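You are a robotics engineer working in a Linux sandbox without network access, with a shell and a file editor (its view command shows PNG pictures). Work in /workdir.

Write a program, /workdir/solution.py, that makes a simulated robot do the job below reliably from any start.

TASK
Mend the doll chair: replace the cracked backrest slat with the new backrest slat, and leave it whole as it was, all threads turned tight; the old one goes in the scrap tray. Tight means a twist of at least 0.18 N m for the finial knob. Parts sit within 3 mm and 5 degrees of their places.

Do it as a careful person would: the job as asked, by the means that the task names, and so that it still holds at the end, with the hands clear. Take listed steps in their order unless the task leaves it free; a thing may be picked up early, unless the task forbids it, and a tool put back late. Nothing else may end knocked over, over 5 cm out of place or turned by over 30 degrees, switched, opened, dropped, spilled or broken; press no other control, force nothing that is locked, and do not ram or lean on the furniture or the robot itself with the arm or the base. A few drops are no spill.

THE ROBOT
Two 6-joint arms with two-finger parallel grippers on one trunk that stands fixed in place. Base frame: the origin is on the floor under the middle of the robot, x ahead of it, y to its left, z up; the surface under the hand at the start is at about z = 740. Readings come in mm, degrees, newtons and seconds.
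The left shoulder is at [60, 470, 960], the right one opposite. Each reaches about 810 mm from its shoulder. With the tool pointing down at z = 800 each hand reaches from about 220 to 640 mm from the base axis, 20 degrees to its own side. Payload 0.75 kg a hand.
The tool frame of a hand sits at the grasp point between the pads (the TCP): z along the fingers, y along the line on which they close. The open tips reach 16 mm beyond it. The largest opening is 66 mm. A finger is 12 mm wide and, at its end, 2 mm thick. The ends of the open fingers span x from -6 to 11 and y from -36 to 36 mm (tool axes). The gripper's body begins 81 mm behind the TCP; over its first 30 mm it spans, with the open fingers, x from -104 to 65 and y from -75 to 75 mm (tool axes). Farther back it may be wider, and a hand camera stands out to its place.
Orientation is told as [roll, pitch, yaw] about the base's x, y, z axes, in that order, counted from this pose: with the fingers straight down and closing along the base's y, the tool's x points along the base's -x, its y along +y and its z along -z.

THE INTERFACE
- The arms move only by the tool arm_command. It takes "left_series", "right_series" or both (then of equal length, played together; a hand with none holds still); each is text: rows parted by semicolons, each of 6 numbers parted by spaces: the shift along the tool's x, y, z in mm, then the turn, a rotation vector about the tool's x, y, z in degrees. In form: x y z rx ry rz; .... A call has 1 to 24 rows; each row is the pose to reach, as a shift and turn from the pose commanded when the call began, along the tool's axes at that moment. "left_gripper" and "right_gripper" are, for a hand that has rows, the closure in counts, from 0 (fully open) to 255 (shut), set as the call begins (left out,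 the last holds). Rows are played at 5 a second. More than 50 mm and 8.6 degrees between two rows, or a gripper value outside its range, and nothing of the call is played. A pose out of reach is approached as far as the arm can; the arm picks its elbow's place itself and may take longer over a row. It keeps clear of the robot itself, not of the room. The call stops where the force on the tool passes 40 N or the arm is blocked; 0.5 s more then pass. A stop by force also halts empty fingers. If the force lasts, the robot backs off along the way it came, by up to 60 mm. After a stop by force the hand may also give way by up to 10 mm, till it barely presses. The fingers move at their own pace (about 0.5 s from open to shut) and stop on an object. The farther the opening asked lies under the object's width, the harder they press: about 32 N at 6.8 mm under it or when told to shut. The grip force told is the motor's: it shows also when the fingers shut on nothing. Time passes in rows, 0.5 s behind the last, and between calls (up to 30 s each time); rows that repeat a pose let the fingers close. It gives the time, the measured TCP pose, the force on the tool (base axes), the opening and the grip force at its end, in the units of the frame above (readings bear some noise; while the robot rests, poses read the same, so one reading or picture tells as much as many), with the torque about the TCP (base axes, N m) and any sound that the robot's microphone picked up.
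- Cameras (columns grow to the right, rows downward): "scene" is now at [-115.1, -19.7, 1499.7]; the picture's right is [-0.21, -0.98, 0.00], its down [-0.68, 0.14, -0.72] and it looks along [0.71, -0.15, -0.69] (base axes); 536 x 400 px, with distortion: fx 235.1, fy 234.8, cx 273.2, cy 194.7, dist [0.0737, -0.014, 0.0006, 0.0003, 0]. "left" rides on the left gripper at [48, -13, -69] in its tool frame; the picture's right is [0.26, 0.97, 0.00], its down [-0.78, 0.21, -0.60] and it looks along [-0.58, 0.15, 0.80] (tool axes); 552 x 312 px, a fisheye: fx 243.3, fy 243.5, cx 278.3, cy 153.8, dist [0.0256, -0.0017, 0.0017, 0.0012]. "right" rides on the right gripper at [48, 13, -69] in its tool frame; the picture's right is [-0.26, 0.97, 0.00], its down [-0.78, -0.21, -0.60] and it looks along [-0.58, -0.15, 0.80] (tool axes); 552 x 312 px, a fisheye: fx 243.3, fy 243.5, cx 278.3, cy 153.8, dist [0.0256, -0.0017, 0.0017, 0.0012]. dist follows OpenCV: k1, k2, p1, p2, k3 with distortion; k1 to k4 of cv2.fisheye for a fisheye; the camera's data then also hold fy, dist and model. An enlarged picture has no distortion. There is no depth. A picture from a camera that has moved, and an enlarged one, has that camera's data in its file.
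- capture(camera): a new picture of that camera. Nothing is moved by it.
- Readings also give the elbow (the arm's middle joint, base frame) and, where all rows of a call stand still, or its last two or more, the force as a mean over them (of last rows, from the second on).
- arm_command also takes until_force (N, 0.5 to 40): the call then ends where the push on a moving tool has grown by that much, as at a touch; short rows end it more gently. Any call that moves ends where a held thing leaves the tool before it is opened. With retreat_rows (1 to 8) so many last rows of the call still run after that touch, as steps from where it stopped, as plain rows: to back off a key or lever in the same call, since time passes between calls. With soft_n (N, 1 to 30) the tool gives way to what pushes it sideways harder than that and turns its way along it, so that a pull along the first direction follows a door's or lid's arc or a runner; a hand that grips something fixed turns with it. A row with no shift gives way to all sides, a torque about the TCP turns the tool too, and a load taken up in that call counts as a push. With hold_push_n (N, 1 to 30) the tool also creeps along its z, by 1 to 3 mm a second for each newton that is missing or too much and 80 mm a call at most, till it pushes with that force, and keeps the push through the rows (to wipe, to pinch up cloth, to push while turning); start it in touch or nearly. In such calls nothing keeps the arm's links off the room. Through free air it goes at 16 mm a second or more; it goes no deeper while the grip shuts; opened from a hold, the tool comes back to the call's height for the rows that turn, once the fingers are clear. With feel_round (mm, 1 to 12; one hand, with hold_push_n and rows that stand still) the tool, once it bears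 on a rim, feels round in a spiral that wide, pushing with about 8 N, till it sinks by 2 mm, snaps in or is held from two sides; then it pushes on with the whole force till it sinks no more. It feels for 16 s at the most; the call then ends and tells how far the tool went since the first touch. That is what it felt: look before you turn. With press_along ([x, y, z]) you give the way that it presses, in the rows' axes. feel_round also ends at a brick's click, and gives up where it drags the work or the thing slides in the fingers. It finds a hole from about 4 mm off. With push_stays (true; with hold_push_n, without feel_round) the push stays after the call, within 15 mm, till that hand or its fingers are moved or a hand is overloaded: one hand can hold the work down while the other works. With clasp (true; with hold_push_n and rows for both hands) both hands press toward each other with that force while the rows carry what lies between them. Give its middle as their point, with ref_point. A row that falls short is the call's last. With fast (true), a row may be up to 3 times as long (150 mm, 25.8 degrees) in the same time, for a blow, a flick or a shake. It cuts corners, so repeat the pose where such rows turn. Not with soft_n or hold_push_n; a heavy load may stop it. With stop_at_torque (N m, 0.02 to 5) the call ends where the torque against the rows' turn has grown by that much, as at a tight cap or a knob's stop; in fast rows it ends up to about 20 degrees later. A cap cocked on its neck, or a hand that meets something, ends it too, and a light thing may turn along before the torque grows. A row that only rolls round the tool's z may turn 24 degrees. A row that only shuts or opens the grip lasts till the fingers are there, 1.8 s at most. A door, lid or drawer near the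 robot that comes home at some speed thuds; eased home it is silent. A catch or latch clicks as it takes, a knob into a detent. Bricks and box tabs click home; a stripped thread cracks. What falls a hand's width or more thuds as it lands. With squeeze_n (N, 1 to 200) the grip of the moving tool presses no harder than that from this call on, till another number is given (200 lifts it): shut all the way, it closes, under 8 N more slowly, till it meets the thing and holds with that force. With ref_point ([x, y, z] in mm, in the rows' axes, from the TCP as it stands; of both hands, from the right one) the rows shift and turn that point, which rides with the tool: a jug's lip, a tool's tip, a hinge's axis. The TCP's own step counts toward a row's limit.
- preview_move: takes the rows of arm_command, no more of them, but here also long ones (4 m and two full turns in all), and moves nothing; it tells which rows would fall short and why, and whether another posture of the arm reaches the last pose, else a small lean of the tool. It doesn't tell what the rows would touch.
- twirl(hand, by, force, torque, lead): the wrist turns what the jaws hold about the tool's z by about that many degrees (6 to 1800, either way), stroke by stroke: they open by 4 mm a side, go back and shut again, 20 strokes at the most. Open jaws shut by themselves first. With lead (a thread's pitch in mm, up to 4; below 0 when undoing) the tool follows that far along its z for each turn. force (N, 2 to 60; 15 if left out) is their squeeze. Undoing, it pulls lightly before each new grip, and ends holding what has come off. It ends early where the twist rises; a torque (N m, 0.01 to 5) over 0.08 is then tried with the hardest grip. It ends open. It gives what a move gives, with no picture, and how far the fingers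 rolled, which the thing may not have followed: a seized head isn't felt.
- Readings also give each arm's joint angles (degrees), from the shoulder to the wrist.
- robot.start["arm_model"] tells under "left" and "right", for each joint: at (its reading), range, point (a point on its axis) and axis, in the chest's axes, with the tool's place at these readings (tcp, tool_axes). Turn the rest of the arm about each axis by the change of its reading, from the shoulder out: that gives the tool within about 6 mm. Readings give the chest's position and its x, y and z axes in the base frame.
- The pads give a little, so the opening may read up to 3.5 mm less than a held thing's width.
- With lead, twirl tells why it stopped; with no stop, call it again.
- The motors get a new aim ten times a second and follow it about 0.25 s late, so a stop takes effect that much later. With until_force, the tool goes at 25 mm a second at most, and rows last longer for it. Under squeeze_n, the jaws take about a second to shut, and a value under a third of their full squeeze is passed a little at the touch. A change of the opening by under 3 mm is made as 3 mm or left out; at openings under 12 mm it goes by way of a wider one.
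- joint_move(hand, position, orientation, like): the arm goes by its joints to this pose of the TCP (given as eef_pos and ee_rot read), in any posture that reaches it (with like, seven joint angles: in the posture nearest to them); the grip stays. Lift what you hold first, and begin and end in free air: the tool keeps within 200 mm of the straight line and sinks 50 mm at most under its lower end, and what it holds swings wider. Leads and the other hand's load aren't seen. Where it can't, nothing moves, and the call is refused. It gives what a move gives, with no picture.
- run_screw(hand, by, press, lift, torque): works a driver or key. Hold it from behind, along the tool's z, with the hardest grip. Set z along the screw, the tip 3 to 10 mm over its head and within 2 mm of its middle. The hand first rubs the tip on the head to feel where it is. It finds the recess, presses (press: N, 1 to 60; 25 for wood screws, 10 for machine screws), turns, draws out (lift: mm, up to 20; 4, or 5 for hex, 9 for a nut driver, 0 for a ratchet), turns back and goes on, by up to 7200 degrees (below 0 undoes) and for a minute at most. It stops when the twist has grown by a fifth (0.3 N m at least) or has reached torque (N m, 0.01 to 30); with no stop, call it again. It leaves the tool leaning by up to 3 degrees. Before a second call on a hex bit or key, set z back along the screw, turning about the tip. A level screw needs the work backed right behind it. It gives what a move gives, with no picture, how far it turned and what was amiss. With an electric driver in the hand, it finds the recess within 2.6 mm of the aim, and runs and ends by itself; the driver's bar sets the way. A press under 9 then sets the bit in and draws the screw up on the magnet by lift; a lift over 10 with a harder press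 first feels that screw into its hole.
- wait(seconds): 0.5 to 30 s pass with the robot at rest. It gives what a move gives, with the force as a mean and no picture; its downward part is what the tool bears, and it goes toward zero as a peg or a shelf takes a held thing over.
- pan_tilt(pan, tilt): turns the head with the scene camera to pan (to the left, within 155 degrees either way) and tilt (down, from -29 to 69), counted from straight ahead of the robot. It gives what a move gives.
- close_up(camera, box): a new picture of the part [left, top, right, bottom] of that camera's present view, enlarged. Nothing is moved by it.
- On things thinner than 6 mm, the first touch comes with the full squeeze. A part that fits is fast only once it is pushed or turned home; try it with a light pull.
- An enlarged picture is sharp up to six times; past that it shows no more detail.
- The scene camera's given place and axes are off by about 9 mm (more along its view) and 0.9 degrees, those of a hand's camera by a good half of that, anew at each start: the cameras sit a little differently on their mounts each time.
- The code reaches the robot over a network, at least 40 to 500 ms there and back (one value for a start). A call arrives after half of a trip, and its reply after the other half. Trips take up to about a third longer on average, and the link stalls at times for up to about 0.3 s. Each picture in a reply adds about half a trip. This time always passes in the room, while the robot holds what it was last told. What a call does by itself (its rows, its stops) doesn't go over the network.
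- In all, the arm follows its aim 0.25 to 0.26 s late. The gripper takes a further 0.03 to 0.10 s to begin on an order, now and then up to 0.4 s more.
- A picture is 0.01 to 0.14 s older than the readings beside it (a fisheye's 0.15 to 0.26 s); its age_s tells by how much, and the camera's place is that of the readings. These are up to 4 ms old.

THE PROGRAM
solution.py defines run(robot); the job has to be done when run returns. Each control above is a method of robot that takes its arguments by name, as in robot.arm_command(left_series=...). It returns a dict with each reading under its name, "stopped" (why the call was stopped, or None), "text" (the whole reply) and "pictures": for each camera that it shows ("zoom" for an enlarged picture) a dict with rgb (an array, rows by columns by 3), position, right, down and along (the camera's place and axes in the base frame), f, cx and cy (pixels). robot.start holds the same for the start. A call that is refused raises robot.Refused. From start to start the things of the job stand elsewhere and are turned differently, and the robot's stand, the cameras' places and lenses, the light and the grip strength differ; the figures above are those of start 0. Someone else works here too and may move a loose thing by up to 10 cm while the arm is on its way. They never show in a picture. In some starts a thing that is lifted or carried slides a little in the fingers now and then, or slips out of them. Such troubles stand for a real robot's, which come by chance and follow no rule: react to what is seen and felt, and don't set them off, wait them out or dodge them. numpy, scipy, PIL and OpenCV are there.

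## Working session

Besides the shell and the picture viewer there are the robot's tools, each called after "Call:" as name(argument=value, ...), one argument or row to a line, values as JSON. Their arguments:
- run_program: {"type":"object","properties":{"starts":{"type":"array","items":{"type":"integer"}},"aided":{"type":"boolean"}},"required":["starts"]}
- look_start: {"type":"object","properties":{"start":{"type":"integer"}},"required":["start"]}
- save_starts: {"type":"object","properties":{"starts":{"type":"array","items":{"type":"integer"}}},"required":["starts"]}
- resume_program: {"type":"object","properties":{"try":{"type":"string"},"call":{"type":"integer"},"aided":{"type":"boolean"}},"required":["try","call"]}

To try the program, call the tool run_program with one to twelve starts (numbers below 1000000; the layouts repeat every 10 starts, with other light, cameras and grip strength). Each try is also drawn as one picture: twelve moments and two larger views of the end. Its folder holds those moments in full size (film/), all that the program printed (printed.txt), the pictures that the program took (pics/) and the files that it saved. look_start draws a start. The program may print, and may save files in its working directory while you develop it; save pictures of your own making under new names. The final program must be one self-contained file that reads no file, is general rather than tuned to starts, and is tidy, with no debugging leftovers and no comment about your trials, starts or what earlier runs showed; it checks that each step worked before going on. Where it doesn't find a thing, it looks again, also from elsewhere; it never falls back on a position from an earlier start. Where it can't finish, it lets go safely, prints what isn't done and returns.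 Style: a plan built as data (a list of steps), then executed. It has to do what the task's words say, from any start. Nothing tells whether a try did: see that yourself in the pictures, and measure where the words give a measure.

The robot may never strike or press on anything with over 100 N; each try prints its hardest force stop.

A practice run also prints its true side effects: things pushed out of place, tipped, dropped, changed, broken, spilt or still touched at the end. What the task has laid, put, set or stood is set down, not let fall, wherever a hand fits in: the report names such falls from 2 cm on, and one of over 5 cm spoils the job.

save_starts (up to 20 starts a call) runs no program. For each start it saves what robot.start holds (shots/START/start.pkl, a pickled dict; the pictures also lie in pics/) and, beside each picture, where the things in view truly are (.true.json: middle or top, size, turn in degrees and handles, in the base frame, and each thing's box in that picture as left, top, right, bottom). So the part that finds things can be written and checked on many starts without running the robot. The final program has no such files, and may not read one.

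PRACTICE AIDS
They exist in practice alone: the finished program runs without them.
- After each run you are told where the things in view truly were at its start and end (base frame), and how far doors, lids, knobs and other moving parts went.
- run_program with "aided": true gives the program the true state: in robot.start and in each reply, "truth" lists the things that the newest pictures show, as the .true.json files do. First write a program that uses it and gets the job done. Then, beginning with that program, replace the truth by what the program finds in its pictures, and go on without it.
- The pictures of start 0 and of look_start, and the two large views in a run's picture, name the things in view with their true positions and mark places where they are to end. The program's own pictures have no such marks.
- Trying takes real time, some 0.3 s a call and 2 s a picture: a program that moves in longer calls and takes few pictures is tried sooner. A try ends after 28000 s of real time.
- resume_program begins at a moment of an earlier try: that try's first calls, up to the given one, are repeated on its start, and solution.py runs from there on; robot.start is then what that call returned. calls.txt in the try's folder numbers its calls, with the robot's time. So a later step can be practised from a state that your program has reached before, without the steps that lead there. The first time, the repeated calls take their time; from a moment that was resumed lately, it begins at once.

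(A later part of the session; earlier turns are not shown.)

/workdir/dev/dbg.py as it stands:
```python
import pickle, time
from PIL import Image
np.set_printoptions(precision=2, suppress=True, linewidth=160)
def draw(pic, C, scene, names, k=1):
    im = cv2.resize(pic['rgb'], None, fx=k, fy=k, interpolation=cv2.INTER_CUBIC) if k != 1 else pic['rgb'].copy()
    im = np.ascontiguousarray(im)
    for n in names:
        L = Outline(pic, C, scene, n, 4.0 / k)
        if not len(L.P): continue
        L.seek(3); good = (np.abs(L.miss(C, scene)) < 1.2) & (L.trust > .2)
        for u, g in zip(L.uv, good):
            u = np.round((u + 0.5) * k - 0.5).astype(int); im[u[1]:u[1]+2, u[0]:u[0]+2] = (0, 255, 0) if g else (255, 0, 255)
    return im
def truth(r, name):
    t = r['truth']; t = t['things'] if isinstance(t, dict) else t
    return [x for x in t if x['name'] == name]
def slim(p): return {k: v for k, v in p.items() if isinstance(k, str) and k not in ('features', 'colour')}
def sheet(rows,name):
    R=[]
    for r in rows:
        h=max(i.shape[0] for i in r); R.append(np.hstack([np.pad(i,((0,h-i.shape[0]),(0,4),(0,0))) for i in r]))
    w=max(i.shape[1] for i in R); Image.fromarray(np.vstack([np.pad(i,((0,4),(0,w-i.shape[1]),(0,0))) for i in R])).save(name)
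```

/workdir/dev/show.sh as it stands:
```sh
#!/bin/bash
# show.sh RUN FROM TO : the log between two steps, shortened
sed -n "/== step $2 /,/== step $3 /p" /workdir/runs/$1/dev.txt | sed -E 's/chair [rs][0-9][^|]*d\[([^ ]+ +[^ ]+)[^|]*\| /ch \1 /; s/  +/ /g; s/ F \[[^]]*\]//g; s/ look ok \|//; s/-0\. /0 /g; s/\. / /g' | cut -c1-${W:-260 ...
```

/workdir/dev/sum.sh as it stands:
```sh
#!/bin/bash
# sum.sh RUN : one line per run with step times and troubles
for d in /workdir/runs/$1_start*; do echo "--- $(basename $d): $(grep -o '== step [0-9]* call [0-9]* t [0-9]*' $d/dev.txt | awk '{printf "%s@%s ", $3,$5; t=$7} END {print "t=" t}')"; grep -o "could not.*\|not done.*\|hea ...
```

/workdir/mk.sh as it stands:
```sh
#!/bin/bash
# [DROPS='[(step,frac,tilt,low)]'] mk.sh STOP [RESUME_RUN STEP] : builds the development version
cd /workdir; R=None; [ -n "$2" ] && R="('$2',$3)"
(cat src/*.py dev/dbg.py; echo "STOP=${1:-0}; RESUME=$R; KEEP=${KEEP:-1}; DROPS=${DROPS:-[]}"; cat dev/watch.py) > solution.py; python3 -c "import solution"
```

Call:
resume_program(
  try="050_start85",
  call=174,
)

```text
start 85: the program ran to its end; ended at 552 s after 108 calls; force stops 0; side effects: none; picture: runs/052_start85/film.png
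truly, at the start (base frame, mm): doll chair middle [420.0, -95.0, 864.0], turned -89.0 degrees; backrest slat middle [308.0, -325.0, 763.0], turned -85.0 degrees; backrest slat middle [484.0, -94.0, 937.0], turned -89.0 degrees; crest rail middle [484.0, -94.0, 977.0], turned -89.0 degrees; finial knob middle [482.0, -19.0, 998.0], turned -89.0 degrees; finial knob middle [485.0, -169.0, 998.0], turned -89.0 degrees; cracked backrest slat middle [484.0, -94.0, 891.0], turned -89.0 degrees; doll scrap top [530.0, -344.0, 744.0], turned -107.0 degrees; long spacer middle [346.0, 444.0, 750.0], turned 1.0 degrees; long spacer middle [348.0, 373.0, 750.0], turned -180.0 degrees; short spacer middle [322.0, 302.0, 750.0], turned 0.0 degrees; long spacer middle [482.0, 443.0, 750.0], turned 179.0 degrees; scrap tray middle [530.0, -344.0, 755.0], turned -107.0 degrees
truly, at the end (base frame, mm): doll chair middle [412.0, -87.0, 864.0], turned 167.0 degrees; backrest slat middle [308.0, -325.0, 763.0], turned -85.0 degrees; backrest slat middle [355.0, -531.0, 763.0], turned 179.0 degrees; crest rail middle [581.0, -537.0, 756.0], turned 179.0 degrees; finial knob middle [522.0, -461.0, 757.0], turned 156.0 degrees; finial knob middle [460.0, -471.0, 757.0], turned 111.0 degrees; cracked backrest slat middle [397.0, -149.0, 891.0], turned 167.0 degrees; doll scrap top [530.0, -344.0, 744.0], turned -107.0 degrees; scrap tray middle [530.0, -344.0, 755.0], turned -107.0 degrees; short spacer middle [414.0, 301.0, 750.0], turned 2.0 degrees; short spacer middle [506.0, 302.0, 750.0], turned -1.0 degrees; short spacer middle [322.0, 302.0, 750.0], turned 0.0 degrees; short spacer middle [596.0, 301.0, 750.0], turned -2.0 degrees; long spacer middle [484.0, 372.0, 750.0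], turned -1.0 degrees; long spacer middle [348.0, 373.0, 750.0], turned -180.0 degrees
steps 10
```

```bash
cd /workdir && cut -c1-250 runs/052_start85/dev.txt
```

```text
  v001 c179 t373 look ok | chair r52/60,s181/188,l96/102 d[0.2 -1.6 0.2 -0.3 0.  0. ] | sound slat r88/104,s51/55,l83/85 d[0.2 -0.2 -0. -0.3 -0.1 -0.1] rel[0.2 -0.2 174.  -0.3 -0.1 -0.1]
     settle 1 [ 0.2  0.7 -0.6 -0.1  0.  -0. ];     sink [ 0.1  0.7  0.3 -0.1  0.1 -0.1] F [0.6, 0.1, 1.9]
  v002 c187 t388 look ok | chair r34/40,s186/196,l108/117 d[-0.1 0.5 0.  0.1 0.1 0.1] | sound slat r65/85,s38/51,l134/151 d[-0.4 -0.3 0.5 -0.  0.2 -0. ] rel[-0.2 -0.3 263.7 -0.1 -0.  -0. ]
   [call 190 t 392.4   heard: thud ]
   DEV DROP ['sound slat'] at [ 382. -200. 1060.]
could not lay the sound slat aside: dev drop
    sight left 0.92
  v003 c204 t415 look FAIL | chair r172/181,s197/206,l138/148 d[0.2 -0.4 -0.2 -0.  0.2 -0.1] | sound slat r75/103,s22/44,l2/50 d[0.4  0.2 -16.6  1.2  0.7 -0.1] rel[0.4  0.2 157.4  1.2  0.7 -0.1]
  v004 c208 t415 look FAIL | chair r170/180,s199/207,l132/144 d[0.4 -0.4 -0.2 -0.  0.2 -0. ] | sound slat r73/104,s23/44,l1/52 d[-0.8  0.1 -14.1  1.3  0.3 -0.1] rel[-0.8  0.1 159.9  1.3  0.3 -0.1]
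  v005 c210 t421 search15 ok | sound slat r62/64 d[0.1 1.1 0.5 -0.2 0.1 -0.5]
  v006 c215 t425 look ok | chair r170/185,s139/144,l152/163 d[-0.2 -1.1 0. -0.1 0.1 -0. ]
     settle 2 [-1.2  0.4 -0.3 -0.1  0.2  0.2];     sink [-0.4 -0.1  0.8  0.  -0.2 -0.2] F [0.8, 0.5, 1.7]
  v007 c225 t444 look ok | chair r179/188,s125/136,l120/123 d[-1.1 1.3 -0.1 -0.1 0.1 -0.2]
  v008 c227 t447 search15 ok | sound slat r61/63 d[-0.2 -0.2 0.6 -0.7 0.1 0.1]
  v009 c230 t452 look ok | sound slat r175/186 d[-0.7 0.4 0.  0.1 0.2 -0. ]
     settle 2 [-0.6  0.8 -1.1 -0.2 -0.3  0.3];     sink [ 0.4  1.9  0.1 -0.2 -0.1  0.1] F [0.5, 0.6, 2.0]
  v010 c239 t472 look ok | sound slat r106/126,s89/90 d[0.9 -0.2 -0.6 -0.1 -0.3 0.1]
     settle 3 [ 0.4  0.1 -0.1  0.1 -0.  -0. ];     sink [ 0.7  0.   2.9 -0.  -0.1 -0.2] F [-1.2, -0.7, 11.6]
  v011 c246 t486 look ok | sound slat r175/185 d[-0.8 -0.2 1.3 0.2 0.4 0.2]
  v012 c251 t494 look ok | chair r174/184,s130/143,l120/123 d[0.2 0.1 -0.1 -0. -0. -0.1]
     settle 1 [-1.2  1.1  1.6  0.4 -0.3  0.3];     sink [ 0.6  2.   4.1  0.1 -0.5  0. ] F [0.5, 1.0, 1.6]
  v013 c260 t510 look ok | chair r164/171,s125/128,l141/154 d[3.5 -13.1  0.2 -0.1  0.  2.4]
  v014 c262 t514 search15 ok | sound slat r70/72 d[1.4 -1.3 0.2 -0.8 0.2 0.1]
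  v015 c265 t519 look ok | sound slat r176/184 d[-1.3 1.  0.5 0.3 0.3 -0.1]
     settle 2 [ 0.2 -0.3  0.5 -0.1 -0.   0.3];     sink [ 1.4  1.3  0.5  0.5 -0.  -0.1] F [0.9, 0.9, 1.7]
  v016 c275 t538 look ok | sound slat r109/125,s91/93 d[1.  0.4 -1.4 0.1 -0.1 0.1]
     settle 3 [ 0.1  1.6  0.2  0.3  0.2 -0.2];     sink [ 0.8  1.2  1.9  0.2  0.1 -0.3] F [-0.2, -0.3, 7.6]
  v017 c282 t552 look ok | sound slat r177/189 d[-1.2 -0.4 1.2 0.1 0.2 -0. ]

== step 10 call 282 t 552 real 946 
```

View /workdir/runs/052_start85/film.png

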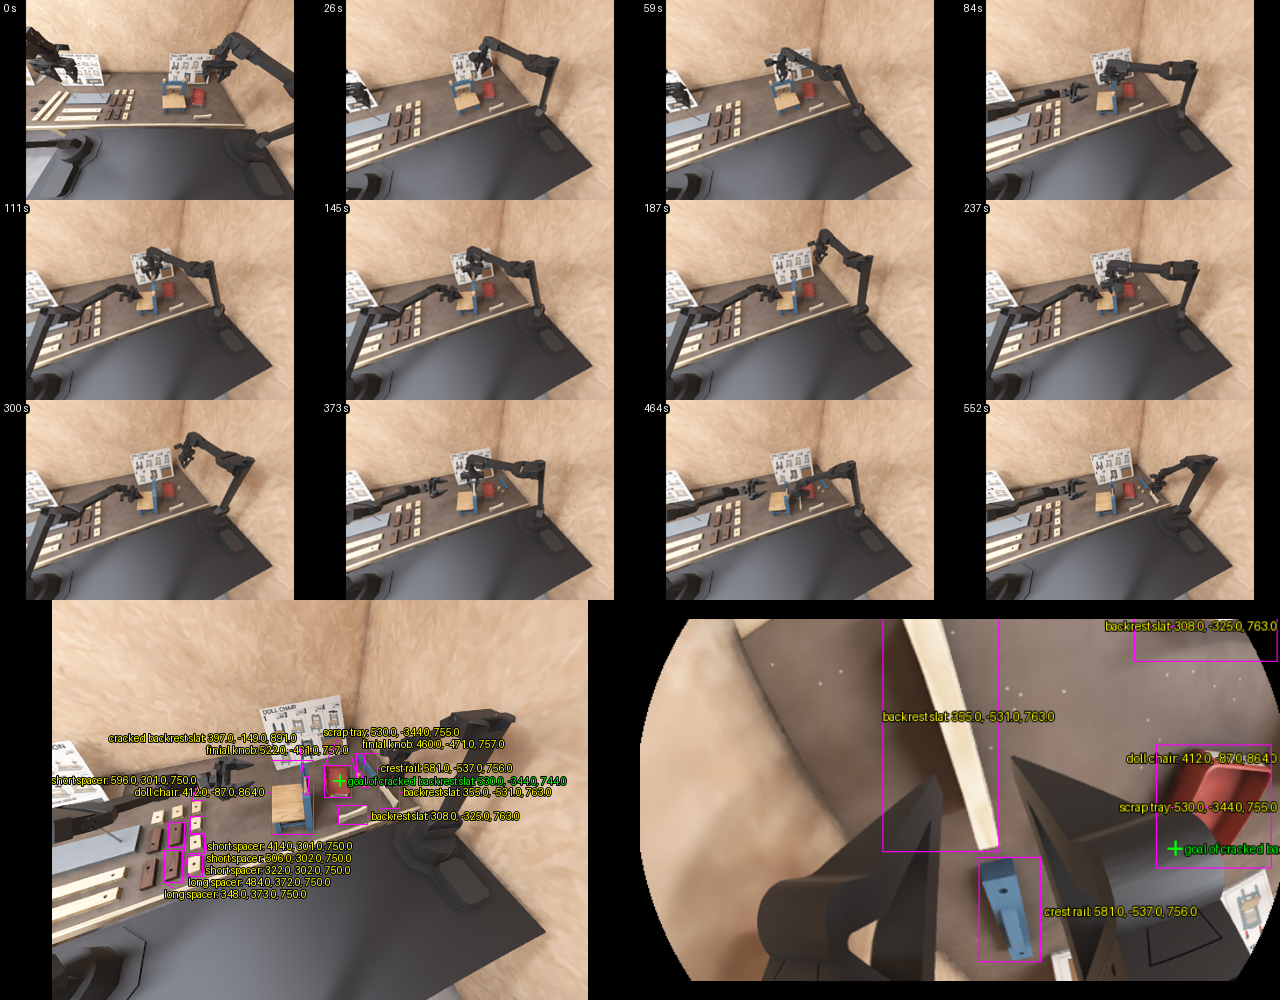

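```bash
cd /workdir && KEEP=0 DROPS='[(6,"r",0,0),(8,"r",0,0),(9,"r",0,0),(10,"r",0,0),(11,"r",0,0)]' ./mk.sh 0 && tail -c 300 runs/051_start80/printed.txt; grep -n "DROPS=" solution.py; for s in 80 81 82 83 85 86 88 89; do echo $s; grep "DEV DROP" runs/051_start$s/dev.txt | tr -d '\n'; echo; done
```

```text
steps 9
1904:STOP=0; RESUME=None; KEEP=0; DROPS=[(6,"r",0,0),(8,"r",0,0),(9,"r",0,0),(10,"r",0,0),(11,"r",0,0)]
80
   DEV DROP ['left knob'] at [ 415. -291. 1060.]   DEV DROP ['right knob'] at [ 351. -300. 1060.]   DEV DROP ['rail'] at [ 465. -333. 1060.]   DEV DROP ['sound slat'] at [ 377. -224. 1060.]
81
   DEV DROP ['left knob'] at [ 399. -345. 1060.]   DEV DROP ['right knob'] at [ 360. -307. 1060.]
82
   DEV DROP ['left knob'] at [ 524. -330. 1060.]   DEV DROP ['right knob'] at [ 330. -183. 1060.]   DEV DROP ['rail'] at [ 462. -304. 1060.]   DEV DROP ['sound slat'] at [ 379. -323. 1060.]
83
   DEV DROP ['left knob'] at [ 480. -345. 1060.]
85
   DEV DROP ['left knob'] at [ 470. -234. 1060.]   DEV DROP ['right knob'] at [ 344. -207. 1060.]   DEV DROP ['rail'] at [ 411. -196. 1060.]   DEV DROP ['sound slat'] at [ 383. -200. 1060.]
86
   DEV DROP ['left knob'] at [ 391. -359. 1060.]
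88
   DEV DROP ['left knob'] at [ 391. -368. 1060.]   DEV DROP ['right knob'] at [ 309. -211. 1060.]   DEV DROP ['rail'] at [ 397. -268. 1060.]
89
   DEV DROP ['left knob'] at [ 431. -243. 1060.]   DEV DROP ['right knob'] at [ 331. -212. 1060.]
```

Call:
run_program(
  starts=[80,85,86,88,89],
)

```text
start 80: the program ran to its end; ended at 1623 s after 917 calls; force stops 0; side effects: none; picture: runs/053_start80/film.png
truly, at the start (base frame, mm): doll chair middle [397.0, -81.0, 864.0], turned -111.0 degrees; backrest slat middle [297.0, -301.0, 763.0], turned -79.0 degrees; backrest slat middle [457.0, -104.0, 937.0], turned -111.0 degrees; crest rail middle [457.0, -104.0, 977.0], turned -111.0 degrees; finial knob middle [483.0, -33.0, 998.0], turned -111.0 degrees; finial knob middle [430.0, -174.0, 998.0], turned -111.0 degrees; cracked backrest slat middle [457.0, -104.0, 891.0], turned -111.0 degrees; doll scrap top [522.0, -321.0, 744.0], turned -97.0 degrees; long spacer middle [346.0, 444.0, 750.0], turned 1.0 degrees; long spacer middle [348.0, 373.0, 750.0], turned -180.0 degrees; short spacer middle [322.0, 302.0, 750.0], turned 0.0 degrees; scrap tray middle [522.0, -321.0, 755.0], turned -97.0 degrees; long spacer middle [482.0, 443.0, 750.0], turned 179.0 degrees
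truly, at the end (base frame, mm): doll chair middle [402.0, -95.0, 864.0], turned 165.0 degrees; backrest slat middle [386.0, -157.0, 891.0], turned 165.0 degrees; backrest slat middle [384.0, -156.0, 937.0], turned 165.0 degrees; crest rail middle [385.0, -156.0, 969.0], turned -15.0 degrees; finial knob middle [335.0, -541.0, 753.0], turned 91.0 degrees; finial knob middle [392.0, -481.0, 757.0], turned 112.0 degrees; cracked backrest slat middle [524.0, -315.0, 767.0], turned -9.0 degrees; doll scrap top [523.0, -314.0, 744.0], turned -98.0 degrees; long spacer middle [348.0, 373.0, 750.0], turned -180.0 degrees; short spacer middle [322.0, 302.0, 750.0], turned 0.0 degrees; long spacer middle [346.0, 444.0, 750.0], turned 1.0 degrees; scrap tray middle [523.0, -314.0, 755.0], turned -98.0 degrees; short spacer middle [414.0, 301.0, 750.0], turned 2.0 degrees; long spacer middle [484.0, 372.0, 750.0], turned -1.0 degrees; long spacer middle [482.0, 443.0, 750.0], turned 179.0 degrees; short spacer middle [506.0, 302.0, 750.0], turned -1.0 degrees
steps 13

start 85: the program ran to its end; ended at 1803 s after 943 calls; force stops 0; side effects: none; picture: runs/053_start85/film.png
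truly, at the start (base frame, mm): doll chair middle [420.0, -95.0, 864.0], turned -89.0 degrees; backrest slat middle [308.0, -325.0, 763.0], turned -85.0 degrees; backrest slat middle [484.0, -94.0, 937.0], turned -89.0 degrees; crest rail middle [484.0, -94.0, 977.0], turned -89.0 degrees; finial knob middle [482.0, -19.0, 998.0], turned -89.0 degrees; finial knob middle [485.0, -169.0, 998.0], turned -89.0 degrees; cracked backrest slat middle [484.0, -94.0, 891.0], turned -89.0 degrees; doll scrap top [530.0, -344.0, 744.0], turned -107.0 degrees; long spacer middle [346.0, 444.0, 750.0], turned 1.0 degrees; long spacer middle [348.0, 373.0, 750.0], turned -180.0 degrees; short spacer middle [322.0, 302.0, 750.0], turned 0.0 degrees; long spacer middle [482.0, 443.0, 750.0], turned 179.0 degrees; scrap tray middle [530.0, -344.0, 755.0], turned -107.0 degrees
truly, at the end (base frame, mm): doll chair middle [420.0, -96.0, 864.0], turned -88.0 degrees; backrest slat middle [484.0, -95.0, 891.0], turned -88.0 degrees; backrest slat middle [484.0, -95.0, 937.0], turned -88.0 degrees; crest rail middle [484.0, -95.0, 977.0], turned -88.0 degrees; finial knob middle [482.0, -20.0, 998.0], turned -145.0 degrees; finial knob middle [486.0, -170.0, 998.0], turned -172.0 degrees; cracked backrest slat middle [530.0, -342.0, 767.0], turned 163.0 degrees; doll scrap top [530.0, -344.0, 744.0], turned -107.0 degrees; long spacer middle [348.0, 373.0, 750.0], turned -180.0 degrees; short spacer middle [322.0, 302.0, 750.0], turned 0.0 degrees; long spacer middle [346.0, 444.0, 750.0], turned 1.0 degrees; scrap tray middle [530.0, -344.0, 755.0], turned -107.0 degrees; short spacer middle [414.0, 301.0, 750.0], turned 2.0 degrees; long spacer middle [484.0, 372.0, 750.0],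 turned -1.0 degrees; long spacer middle [482.0, 443.0, 750.0], turned 179.0 degrees; short spacer middle [506.0, 302.0, 750.0], turned -1.0 degrees
steps 20

start 86: the program ran to its end; ended at 1865 s after 941 calls; force stops 0; side effects: none; picture: runs/053_start86/film.png
truly, at the start (base frame, mm): doll chair middle [360.0, -76.0, 864.0], turned -98.0 degrees; backrest slat middle [296.0, -308.0, 763.0], turned -70.0 degrees; backrest slat middle [423.0, -85.0, 937.0], turned -98.0 degrees; crest rail middle [423.0, -85.0, 977.0], turned -98.0 degrees; finial knob middle [434.0, -11.0, 998.0], turned -98.0 degrees; finial knob middle [413.0, -159.0, 998.0], turned -98.0 degrees; cracked backrest slat middle [423.0, -85.0, 891.0], turned -98.0 degrees; doll scrap top [481.0, -325.0, 744.0], turned -71.0 degrees; long spacer middle [346.0, 444.0, 750.0], turned 1.0 degrees; long spacer middle [348.0, 373.0, 750.0], turned -180.0 degrees; scrap tray middle [481.0, -325.0, 755.0], turned -71.0 degrees; short spacer middle [322.0, 302.0, 750.0], turned 0.0 degrees; long spacer middle [482.0, 443.0, 750.0], turned 179.0 degrees
truly, at the end (base frame, mm): doll chair middle [359.0, -79.0, 864.0], turned -98.0 degrees; backrest slat middle [422.0, -87.0, 891.0], turned -98.0 degrees; backrest slat middle [422.0, -87.0, 937.0], turned 82.0 degrees; crest rail middle [423.0, -87.0, 977.0], turned 82.0 degrees; finial knob middle [432.0, -13.0, 998.0], turned -137.0 degrees; finial knob middle [413.0, -162.0, 998.0], turned 176.0 degrees; cracked backrest slat middle [484.0, -325.0, 767.0], turned 19.0 degrees; doll scrap top [480.0, -325.0, 744.0], turned -71.0 degrees; scrap tray middle [480.0, -325.0, 755.0], turned -71.0 degrees; long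 spacer middle [348.0, 373.0, 750.0], turned -180.0 degrees; short spacer middle [322.0, 302.0, 750.0], turned 0.0 degrees; long spacer middle [346.0, 444.0, 750.0], turned 1.0 degrees; short spacer middle [414.0, 301.0, 750.0], turned 2.0 degrees; long spacer middle [484.0, 372.0, 750.0], turned -1.0 degrees; long spacer middle [482.0, 443.0, 750.0], turned 179.0 degrees; short spacer middle [506.0, 302.0, 750.0], turned -1.0 degrees
steps 20

start 88: the program ran to its end; ended at 1316 s after 731 calls; force stops 0; side effects: none; picture: runs/053_start88/film.png
truly, at the start (base frame, mm): doll chair middle [412.0, -93.0, 864.0], turned -107.0 degrees; backrest slat middle [309.0, -315.0, 763.0], turned -96.0 degrees; backrest slat middle [474.0, -112.0, 937.0], turned -107.0 degrees; crest rail middle [474.0, -112.0, 977.0], turned -107.0 degrees; finial knob middle [495.0, -40.0, 998.0], turned -107.0 degrees; finial knob middle [452.0, -183.0, 998.0], turned -107.0 degrees; cracked backrest slat middle [474.0, -112.0, 891.0], turned -107.0 degrees; doll scrap top [477.0, -303.0, 744.0], turned -98.0 degrees; long spacer middle [346.0, 444.0, 750.0], turned 1.0 degrees; long spacer middle [482.0, 443.0, 750.0], turned 179.0 degrees; long spacer middle [348.0, 373.0, 750.0], turned -180.0 degrees; long spacer middle [484.0, 372.0, 750.0], turned -1.0 degrees; short spacer middle [414.0, 301.0, 750.0], turned 2.0 degrees; short spacer middle [322.0, 302.0, 750.0], turned 0.0 degrees; seat slat middle [382.0, 666.0, 750.0], turned -90.0 degrees; short spacer middle [594.0, 443.0, 750.0], turned 0.0 degrees
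truly, at the end (base frame, mm): doll chair middle [377.0, -81.0, 864.0], turned 167.0 degrees; backrest slat middle [364.0, -143.0, 891.0], turned 167.0 degrees; backrest slat middle [364.0, -143.0, 937.0], turned -13.0 degrees; crest rail middle [588.0, -613.0, 754.0], turned -4.0 degrees; finial knob middle [330.0, -537.0, 757.0], turned -68.0 degrees; finial knob middle [402.0, -492.0, 757.0], turned 113.0 degrees; cracked backrest slat middle [478.0, -310.0, 767.0], turned 175.0 degrees; doll scrap top [475.0, -311.0, 744.0], turned -95.0 degrees; long spacer middle [348.0, 373.0, 750.0], turned -180.0 degrees; scrap tray middle [475.0, -311.0, 755.0], turned -95.0 degrees; short spacer middle [322.0, 302.0, 750.0], turned 0.0 degrees; long spacer middle [346.0, 444.0, 750.0], turned 1.0 degrees; short spacer middle [414.0, 301.0, 750.0], turned 2.0 degrees; long spacer middle [484.0, 372.0, 750.0], turned -1.0 degrees; long spacer middle [482.0, 443.0, 750.0], turned 179.0 degrees; short spacer middle [506.0, 302.0, 750.0], turned -1.0 degrees
steps 13

start 89: the program ran to its end; ended at 2044 s after 943 calls; force stops 0; side effects: none; picture: runs/053_start89/film.png
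truly, at the start (base frame, mm): doll chair middle [365.0, -66.0, 864.0], turned -80.0 degrees; backrest slat middle [305.0, -254.0, 763.0], turned -104.0 degrees; backrest slat middle [428.0, -56.0, 937.0], turned -80.0 degrees; crest rail middle [428.0, -56.0, 977.0], turned -80.0 degrees; finial knob middle [415.0, 18.0, 998.0], turned -80.0 degrees; finial knob middle [440.0, -130.0, 998.0], turned -80.0 degrees; cracked backrest slat middle [428.0, -56.0, 891.0], turned -80.0 degrees; doll scrap top [486.0, -326.0, 744.0], turned -95.0 degrees; long spacer middle [346.0, 444.0, 750.0], turned 1.0 degrees; long spacer middle [348.0, 373.0, 750.0], turned -180.0 degrees; scrap tray middle [486.0, -326.0, 755.0], turned -95.0 degrees; short spacer middle [322.0, 302.0, 750.0], turned 0.0 degrees; long spacer middle [482.0, 443.0, 750.0], turned 179.0 degrees
truly, at the end (base frame, mm): doll chair middle [365.0, -69.0, 864.0], turned -80.0 degrees; backrest slat middle [428.0, -57.0, 891.0], turned 100.0 degrees; backrest slat middle [428.0, -57.0, 937.0], turned -80.0 degrees; crest rail middle [428.0, -57.0, 977.0], turned -80.0 degrees; finial knob middle [415.0, 16.0, 998.0], turned 102.0 degrees; finial knob middle [441.0, -132.0, 998.0], turned -164.0 degrees; cracked backrest slat middle [484.0, -325.0, 767.0], turned 174.0 degrees; doll scrap top [486.0, -325.0, 744.0], turned -95.0 degrees; scrap tray middle [486.0, -325.0, 755.0], turned -95.0 degrees; long spacer middle [348.0, 373.0, 750.0], turned -180.0 degrees; short spacer middle [322.0, 302.0, 750.0], turned 0.0 degrees; long spacer middle [346.0, 444.0, 750.0], turned 1.0 degrees; short spacer middle [414.0, 301.0, 750.0], turned 2.0 degrees; long spacer middle [484.0, 372.0, 750.0], turned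 -1.0 degrees; long spacer middle [482.0, 443.0, 750.0], turned 179.0 degrees; short spacer middle [506.0, 302.0, 750.0], turned -1.0 degrees
steps 20
```

```bash
cd /workdir; for s in 80 88; do dev/sum.sh 053 | sed -n "/start$s/,/^--- 053_start8[0-9]: .*XX/p" | grep -v "not done" | head -24; echo; done; dev/show.sh 053_start80 13 14 | head -60
```

```text
--- 053_start80: 1@5 2@17 3@26 4@41 5@81 6@150 7@193 8@241 9@328 10@407 11@494 12@536 13@586 t=1145
heard: thud 
could not lay the left knob aside: dev drop
heard: thud 
could not lay the right knob aside: dev drop
heard: thud 
could not lay the rail aside: dev drop
heard: thud 
could not lay the sound slat aside: dev drop
heard: thud 
could not put the cracked slat in the scrap tray: dev drop
could not put the rail back: the rail is not seated
could not put the rail back: the rail is not seated
could not put the rail back: the rail is not seated
could not put the rail back: the rail is not seated
could not put the rail back: the rail is not seated
could not put the rail back: the rail is not seated
--- 053_start85: 1@5 2@17 3@26 4@42 5@83 6@153 7@195 8@275 9@356 10@467 11@610 12@660 13@695 14@731 15@780 16@830 17@867 18@923 19@941 20@943 t=1802
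heard: thud 
could not lay the left knob aside: dev drop
heard: thud 
could not lay the right knob aside: dev drop
could not lay the right knob aside: the right knob is not where it should be
heard: thud 

--- 053_start88: 1@5 2@17 3@26 4@41 5@82 6@146 7@188 8@235 9@350 10@489 11@604 12@637 13@670 t=1206
heard: thud 
could not lay the left knob aside: dev drop
heard: thud 
could not lay the right knob aside: dev drop
heard: thud 
could not lay the rail aside: dev drop
heard: thud 
could not lay the sound slat aside: dev drop
could not lay the sound slat aside: the right arm does not reach [ 495. -210.  817.]
heard: thud 
could not put the cracked slat in the scrap tray: dev drop
could not put the rail back: the rail is not where it should be
could not put the rail back: there is no room for the hand at the rail
could not put the rail back: there is no room for the hand at the rail
could not put the rail back: there is no room for the hand at the rail
could not put the rail back: there is no room for the hand at the rail
could not put the rail back: there is no room for the hand at the rail
--- 053_start89: 1@5 2@17 3@26 4@42 5@83 6@198 7@240 8@311 9@369 10@525 11@614 12@648 13@700 14@736 15@774 16@824 17@863 18@922 19@941 20@943 t=2044
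heard: thud 
could not lay the left knob aside: dev drop
heard: thud 
could not lay the right knob aside: dev drop
heard: thud 

== step 13 call 586 t 1145 real 1644 done: put the sound slat back
 v113 c588 t1150 search15 ok | rail r75/80 d[10.2 -5.8 2.4 0.1 0 1 ]
 v114 c591 t1154 rail r166/181 d[12.9 -0.3 8 -1.1 1.5 0.1]
 settle 2 [ 0.9 0.3 0.2 0.1 -0.5 0.1]; sink [ 1.8 0.2 0.4 0.2 -0.4 0.1]
 v115 c602 t1174 ch 2.7 -1.4 rail r107/115,s28/37,l116/179 d[-4.4 0.2 0.7 0.2 0.2 0 ] rel[-3.4 -2.8 269.8 -0.4 1.7 0.5]
 settle 4 [-0.4 0 -0.4 -0.1 0.2 0 ]; sink [ 0.3 1.1 1.2 0 0.1 0 ]
 v116 c610 t1186 ch 0.4 0 rail r113/117,s36/43,l109/173 d[-2.1 0.1 0.2 0.2 0 0 ] rel[-2.3 -1.2 253.8 0.7 -0.2 0 ]
 settle 4 [ 0.1 -0.1 -0.6 0.1 0.1 0.4]; sink [ 0.6 0.4 1.6 0.1 -0.1 0.2]
 v117 c619 t1201 ch 0.5 0.1 rail r111/116,s43/44,l150/181 d[-7.4 0 0.2 0.2 0 0 ] rel[-8.5 -0.7 254.7 0.4 0 0.2]
 settle 5 [-0.9 -0.2 -0.6 -0.1 0.1 0.1]; sink [-0.4 0.2 0.4 0 0.1 0.1]
 v118 c629 t1218 ch -0.2 0.1 rail r110/114,s39/39,l140/174 d[-0.2 0 0 0.1 -0.1 0 ] rel[0.6 0.2 253.5 0.4 -0.2 0.1]
 sink [ 0.6 1.1 0.7 0 0 0.1]
 v119 c633 t1221 ch -1.7 0.1 rail r97/102,s36/36,l133/168 d[-1.3 0 0 0 0 0 ] rel[-0.1 -0.9 240.6 0.4 -0.1 0.1]
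 sink [ 0.5 0.6 5.3 0.2 -0.1 0 ]
 v120 c639 t1228 ch -0.1 0.6 rail r136/151,s68/68,l87/139 d[0.1 -0.2 3.7 0.1 -0.1 -0.1] rel[0.1 -0.2 224.7 0.1 -0.1 -0.1]
could not put the rail back: the rail is not seated
 sight left 0.84
 v121 c650 t1248 ch 1.5 0.5 rail r190/191,s80/81,l102/146 d[-0.1 -0.2 0.1 -0.3 0 0 ] rel[-0.1 -0.4 224.8 -0.2 -0.1 0 ]
 v122 c653 t1248 ch 0.2 0.1 rail r190/191,s79/81,l101/145 d[0 0 0 0 0 -0.] rel[0 -0.4 224.8 -0.1 -0.1 -0.1]
 v123 c658 t1254 ch -0.4 0.5 rail r158/173,s74/75,l96/141 d[0.1 0.2 -0.1 0.3 0 -0.1] rel[0 -0.2 224.7 0.2 -0.1 -0.1]
 settle 2 [-0.5 -0.3 2.2 0.2 -0.1 0.2]; sink [ 0.2 0.2 2.2 0 -0.1 0.1]
 v124 c666 t1268 ch 0.1 0.4 rail r115/115,s45/45,l144/179 d[0.4 0.1 0.2 -0.1 0.1 0 ] rel[0.5 -0.2 263.8 0.1 -0.3 0 ]
 v125 c670 t1270 ch 0.1 -0.3 rail r114/114,s45/45,l144/178 d[0 0.1 -0.1 -0.1 0 0 ] rel[0.3 -1.3 275 -0.4 -0.2 0.2]
 settle 4 [-0.3 0 -0.2 0 -0.1 0 ]; sink [-0.2 0.4 0.3 0.1 -0.2 0 ]
 v126 c678 t1282 ch 0.3 -0.2 rail r115/116,s43/43,l141/175 d[0.1 0 0 -0.1 0 0 ] rel[0 -0.5 253.2 -0.1 0.1 0.1]
 sink [-0.1 0.5 1.6 0.1 -0.3 0 ]
 v127 c682 t1285 ch -0.2 -0.6 rail r110/118,s40/40,l132/168 d[0.1 0 -0.2 -0.1 0 0 ] rel[0.1 -0.5 241.4 -0.2 0.2 0.1]
 sink [-0.4 0.2 5.3 0.5 -0.6 0 ]
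 v128 c688 t1293 ch -0.8 0.3 rail r168/185,s76/76,l95/141 d[0.5 -0.3 3.7 0.2 1.3 0.1] rel[0.5 -0.3 224.7 0.2 1.3 0.1]
could not put the rail back: the rail is not seated
 sight left 0.85
 v129 c699 t1313 ch 1.6 0.3 rail r158/188,s80/81,l101/148 d[-0.1 -0.1 0.1 -0.1 0 0 ] rel[0.5 -0.4 224.8 0.2 1.3 0.1]
 v130 c702 t1313 ch 0.5 -0.3 rail r157/187,s81/81,l102/149 d[0 0 0 0 0 -0.] rel[0.4 -0.4 224.8 0.1 1.3 0.1]
 v131 c707 t1318 ch -1.2 0.6 rail r159/172,s75/76,l101/147 d[0.1 0.2 -0.1 0.1 0 0 ] rel[0.5 -0.2 224.7 0.2 1.3 0.1]
 settle 5 [-0.3 -0.5 -0.9 -0.1 0.1 -0.1]; sink [ 0.5 0.3 0.6 -0.1 0.1 -0.2]
 v132 c718 t1340 ch 0.9 0 rail r111/116,s49/49,l146/179 d[1.6 0.1 -0.3 -0.2 0 -0.1] rel[0.4 -0.8 267.3 -0.5 1.6 0 ]
 v133 c722 t1342 ch -0.8 0.7 rail r115/115,s45/47,l144/178 d[-1.3 0.1 0 -0.1 0.1 0 ] rel[0.6 -1.1 276.2 -0.8 1.6 0 ]
 settle 6 [ 1.2 -1.4 -0.7 0.1 -0.1 0.1]; sink [ 1.6 -0.9 0.5 0.2 -0.1 0.1]
 v134 c732 t1360 ch 0.8 -0.6 rail r115/117,s43/43,l149/180 d[0.4 0 -0.1 -0.1 0 0 ] rel[-2 0.7 253.1 -0.2 0 0.1]
 settle 5 [-0.3 0.6 0.5 0.1 0 0.1]; sink [ 0.6 0.6 0.8 0 -0.1 0.1]
 v135 c742 t1377 ch -0.4 -0.1 rail r113/117,s43/43,l149/180 d[0.1 0 0 0 -0.1 0 ] rel[-0.1 -1 253.9 0.2 0 0 ]
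 sink [-0.7 -0.4 0 -0.2 0.1 0 ]
 v136 c746 t1380 ch 0.6 0.1 rail r113/118,s41/41,l134/170 d[0.1 0 -0.1 -0.1 0.1 0 ] rel[0.6 0.2 240 0.3 -0.1 0 ]
 sink [-0.1 0.4 5.4 0 -0.2 -0.1]
 v137 c752 t1388 ch -0.9 -0.1 rail r145/157,s81/83,l99/143 d[0.6 0.2 3.7 0.1 0 0 ] rel[0.6 0.2 224.7 0.1 0 0 ]
could not put the rail back: the rail is not seated
 sight left 0.86
 v138 c763 t1408 ch 1.6 0.7 rail r186/188,s81/83,l102/146 d[-0.2 -0.5 0.2 -0.8 0 0.1] rel[0.4 -0.3 224.9 -0.7 0 0.1]
 v139 c766 t1408 ch 0.7 -0.2 rail r186/187,s79/81,l102/148 d[0 0 0 0.1 0 0 ] rel[0.5 -0.3 224.9 -0.6 0 0.1]
 v140 c771 t1413 ch 2.1 -0.8 rail r168/186,s74/76,l103/151 d[0 -0.2 0.4 -0.3 -0.2 0.1] rel[0.5 -0.5 225.3 -0.9 -0.2 0.2]
 settle 2 [ 0.4 -0.4 -0.5 -0.1 0 0.1]; sink [ 0.5 -0.8 0.7 0 -0.3 0.1]
 v141 c779 t1427 ch -3 -0.8 rail r114/118,s50/50,l143/179 d[-2.5 0.2 -3.1 0.4 0.4 0.2] rel[0.5 -0.7 262 -0.4 -0.1 0 ]
 v142 c783 t1429 ch 0.1 0.8 rail r104/115,s49/49,l144/179 d[0.3 0 -0.1 0.2 0.1 0 ] rel[-3.5 2 270.7 -0.4 -0.1 0 ]
 settle 5 [ 0.3 -0.3 0.2 0.1 0.1 0.1]; sink [0.1 0.1 0.8 0.1 0.1 0 ]
 v143 c792 t1445 ch 0.3 0.1 rail r114/118,s43/43,l149/181 d[0.1 0 0.1 0.1 -0.1 0 ] rel[-0.2 0 253.7 0.4 -0.2 0.1]
 sink [-0.1 -0.4 0.6 0.1 0.1 0.1]
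 v144 c796 t1448 ch -0.3 0.2 rail r112/118,s41/41,l134/173 d[-0.2 0 -0.1 0 0 0 ] rel[0.1 0.3 240.4 0.4 -0.2 0.1]
 sink [ 0 0.1 5.7 0.4 -0.1 0 ]
 v145 c802 t1456 ch -0.5 0.9 rail r142/158,s73/74,l99/144 d[0.3 0.4 3.7 0.2 -1.8 -0.1] rel[0.3 0.4 224.7 0.2 -1.8 -0.1]
could not put the rail back: the rail is not seated
```

```bash
cd /workdir && dev/show.sh 053_start88 8 9 | cut -c1-200 | head -40; echo ....; dev/show.sh 053_start88 13 14 | cut -c1-200 | head -16; echo ....;  dev/show.sh 053_start80 8 9 | cut -c1-200 | head -30
```

```text
== step 8 call 235 t 457 real 832 done: lay the right knob aside
 v043 c240 t463 ch 1.3 0.1 rail r145/178,s70/72,l126/140 d[0.1 0.5 0 0.4 -0.1 0 ] rel[0.1 0.5 221 0.4 -0.1 0 ]
 settle 2 [-0.1 0.1 -0.4 0 0 -0.3]; sink [-0.5 -0.3 1.6 0 -0.2 -0.2]
 v044 c248 t476 ch 0.1 0.9 rail r119/122,s48/49,l169/180 d[0.1 0.1 0.1 -0.1 0.1 0.1] rel[-1.3 -0.7 262 0.4 0.3 -0.1]
 [call 251 t 481.3 heard: thud ]
 DEV DROP ['rail'] at [ 430 -237 1060.]
could not lay the rail aside: dev drop
 sight left 0.87
 v045 c265 t503 look FAIL | ch 1.1 -0.1 rail r64/176,s34/86,l6/145 d[1.6 0.3 -7.1 -0.3 -0.5 0.1] rel[1.6 0.3 213.9 -0.3 -0.5 0.1]
 v046 c269 t503 look FAIL | ch 1.9 -0.3 rail r62/177,s29/84,l23/148 d[1.3 0.2 -6 -1 -0.8 0.1] rel[1.3 0.2 215 -1 -0.8 0.1]
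 v047 c271 t509 search15 FAIL | rail r40/61 d[-7 -37.6 6.1 12.2 10.8 -14.8]
 v048 c271 t509 search140L90 ok | rail r54/63 d[-7.8 -38.4 0.3 0 -0.1 168.1]
 v049 c276 t514 chair r126/144,s108/111,l106/134 d[1.1 -0.4 0.1 -0.1 -0.1 -0.1]
 settle 2 [ 0.5 0.9 0 0.1 0.3 -0.1]; sink [0.8 0.7 1.8 0 0.2 0.2]
 v050 c286 t532 chair r123/130,s110/131,l66/83 d[2.1 3.2 -0.1 -0.1 -0.2 -0.9]
 v051 c289 t539 search15L90 ok | rail r66/66 d[1.2 0.3 0.2 0 0 -0.1]
 v052 c292 t544 lookL90 ok | rail r133/160 d[-0.1 0 -0.7 0.2 0.5 0.2]
 v053 c293 t544 search25L90 ok | rail r89/102 d[-1.9 0.4 -0.3 0.2 -0.7 -0.3]
 settle 3 [ 0.1 0.5 1.2 0.1 -0.3 0 ]; sink [-0.6 0.2 1.6 0.2 -0.2 0.4]
 v054 c304 t570 lookL90 ok | rail r137/149,s65/69 d[1.9 0 0.4 0.2 0.7 0.6]
 settle 3 [ 0.9 0.9 0 0.3 -0.3 -0.1]; sink [ 0.2 1.6 1.5 0.3 -0.2 0.2]
 v055 c311 t583 lookL90 ok | rail r169/177 d[-0.6 0.2 -0.4 0.1 0 -0.2]
 v056 c316 t590 chair r129/136,s115/136,l75/91 d[-0.2 -0.5 0 -0.1 0 0 ]
 settle 2 [-0.9 0.6 1.2 0.1 -0.5 0 ]; sink [-1.7 1.2 1.6 0.1 -0.4 0.4]
 v057 c326 t608 chair r132/148,s125/127,l98/127 d[1.9 -8.2 -0.1 -0.1 -0.1 1.1]
 v058 c328 t612 search15L90 ok | rail r76/77 d[-0.2 -0.5 0.8 -0.2 -0.1 0.1]
 v059 c331 t617 lookL90 ok | rail r194/204 d[0.8 0.3 -0.4 0.2 -0.1 0 ]
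 settle 4 [ 0.7 -0.2 0.4 -0.1 -0.3 -0.4]; sink [ 0.9 0.4 1.4 -0.1 -0.3 -0.3]
 v060 c343 t640 lookL90 ok | rail r169/185,s79/81 d[0.3 0 -0.7 -0.1 0.5 0 ]
 settle 3 [-0.9 0.4 0.9 0.4 0.2 0.3]; sink [ 0.3 -0.7 2.7 0 -0.1 0.1]
 v061 c350 t653 lookL90 ok | rail r199/210 d[-0.5 0.7 -0.5 0.2 -0.2 0.4]

== step 9 call 350 t 653 real 1054 done: lay the rail aside
....
== step 13 call 670 t 1206 real 1683 done: put the sound slat back
 v113 c672 t1211 search15L90 ok | rail r79/82 d[1.1 0.7 0.3 -0.2 -0.1 0.1]
 v114 c675 t1215 lookL90 FAIL | rail r1/203 d[0 -0.2 0 0 0 0.2]
 v115 c676 t1215 search25L90 ok | rail r47/48 d[-46.9 75.9 -1 0 0 -5 ]
could not put the rail back: the rail is not where it should be
 sight left 0.87
 v116 c686 t1237 search15L90 ok | rail r72/74 d[-0.4 0 -0.1 -0.2 -0.1 -0.1]
could not put the rail back: there is no room for the hand at the rail
 sight left 0.88
 v117 c695 t1253 search15L90 ok | rail r71/73 d[0.5 0.2 -0.1 -0.2 -0.1 0 ]
could not put the rail back: there is no room for the hand at the rail
 sight left 0.88
 v118 c704 t1269 search15L90 ok | rail r71/72 d[-0.9 -0.1 -0.3 -0.2 0 0 ]
could not put the rail back: there is no room for the hand at the rail
 sight left 0.89
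 v119 c713 t1286 search15L90 ok | rail r73/74 d[-0.1 -0.1 -0.4 -0.2 0 0 ]
....
== step 8 call 241 t 499 real 913 done: lay the right knob aside
 v050 c246 t506 ch 1.2 0.6 rail r137/147,s72/74,l129/138 d[0 0.3 0.2 0.3 -0.1 -0.1] rel[0 0.3 221.2 0.3 -0.1 -0.1]
 settle 3 [-0.8 0.1 -0.8 -0.1 0 -0.1]; sink [-1.3 -0.1 1.4 0.2 -0.2 -0.2]
 v051 c255 t522 ch 0.3 0.2 rail r116/116,s46/47,l168/179 d[0.5 0.2 0.3 0 0 0 ] rel[-0.5 0.1 264.2 0.6 -0.3 0.3]
 [call 258 t 528.4 heard: thud ]
 DEV DROP ['rail'] at [ 453 -347 1060.]
could not lay the rail aside: dev drop
 sight left 0.87
 v052 c272 t550 look FAIL | ch 1.4 0.5 rail r63/178,s41/80,l23/143 d[-0.2 -0.6 -6.3 -3.2 0 -0.1] rel[-0.2 -0.6 214.7 -3.2 0 -0.1]
 v053 c276 t550 look FAIL | ch 2.3 0.7 rail r64/178,s42/80,l26/143 d[-0.2 -0.5 -6.2 -3.2 0 0 ] rel[-0.2 -0.5 214.8 -3.2 0 0 ]
 v054 c279 t562 search15 FAIL | rail r34/63 d[-35.9 76.7 12.3 3.1 -13.8 -10.6]
 v055 c279 t562 search140 ok | rail r44/64 d[16.4 70.5 4.2 -0.1 0 -7.7]
 v056 c282 t569 look FAIL | rail r69/165 d[2 -0.3 -0.1 0 0.1 -0.4]
 v057 c283 t569 search25 ok | rail r86/89 d[7.3 -5.1 15.6 -0.2 9.4 2.4]
 settle 5 [ 0.9 0.3 0 0 0.1 0.1]; sink [-0.5 0.7 -0.1 0.1 0.2 0.1]
 v058 c296 t604 rail r108/124,s103/136 d[-0.1 -0.4 -0.3 -0.3 0 0.3]
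 settle 3 [ 0.6 0.7 1.3 -0.4 0.2 0.2]; sink [ 1.9 2.6 6.4 -0.3 -0.4 0.6]
 v059 c303 t618 look FAIL | rail r74/185 d[-5.5 2.1 0.1 0 0 -0.2]
 v060 c304 t618 search25 ok | rail r62/68 d[-4.5 2.9 8.6 0.1 -1.2 -0.1]
 v061 c306 t623 search15 ok | rail r74/79 d[2.2 -0.9 -6.7 -1.2 0 -0.1]
 v062 c309 t628 rail r200/204 d[-7.6 1 3.9 -0.4 -1.2 0 ]
 settle 2 [-0.3 0.5 -0.9 0.2 0.1 0.1]; sink [0.4 0.5 0 0.1 0.1 0 ]
 v063 c320 t650 rail r115/125,s81/95 d[4.9 0 5.8 0 -0.5 -0.3]
 settle 3 [ 1.7 -1.1 1 -0.1 -0.2 -0.1]; sink [ 3.3 -1.1 11.9 -0.1 -0.7 -0.2]
 v064 c327 t664 look FAIL | rail r82/187 d[1.4 1 0 0 0 0.2]
 v065 c328 t664 search25 ok | rail r113/121 d[-6.9 0.3 10.6 -1 1.8 0.3]

== step 9 call 328 t 664 real 1102 done: lay the rail aside
```

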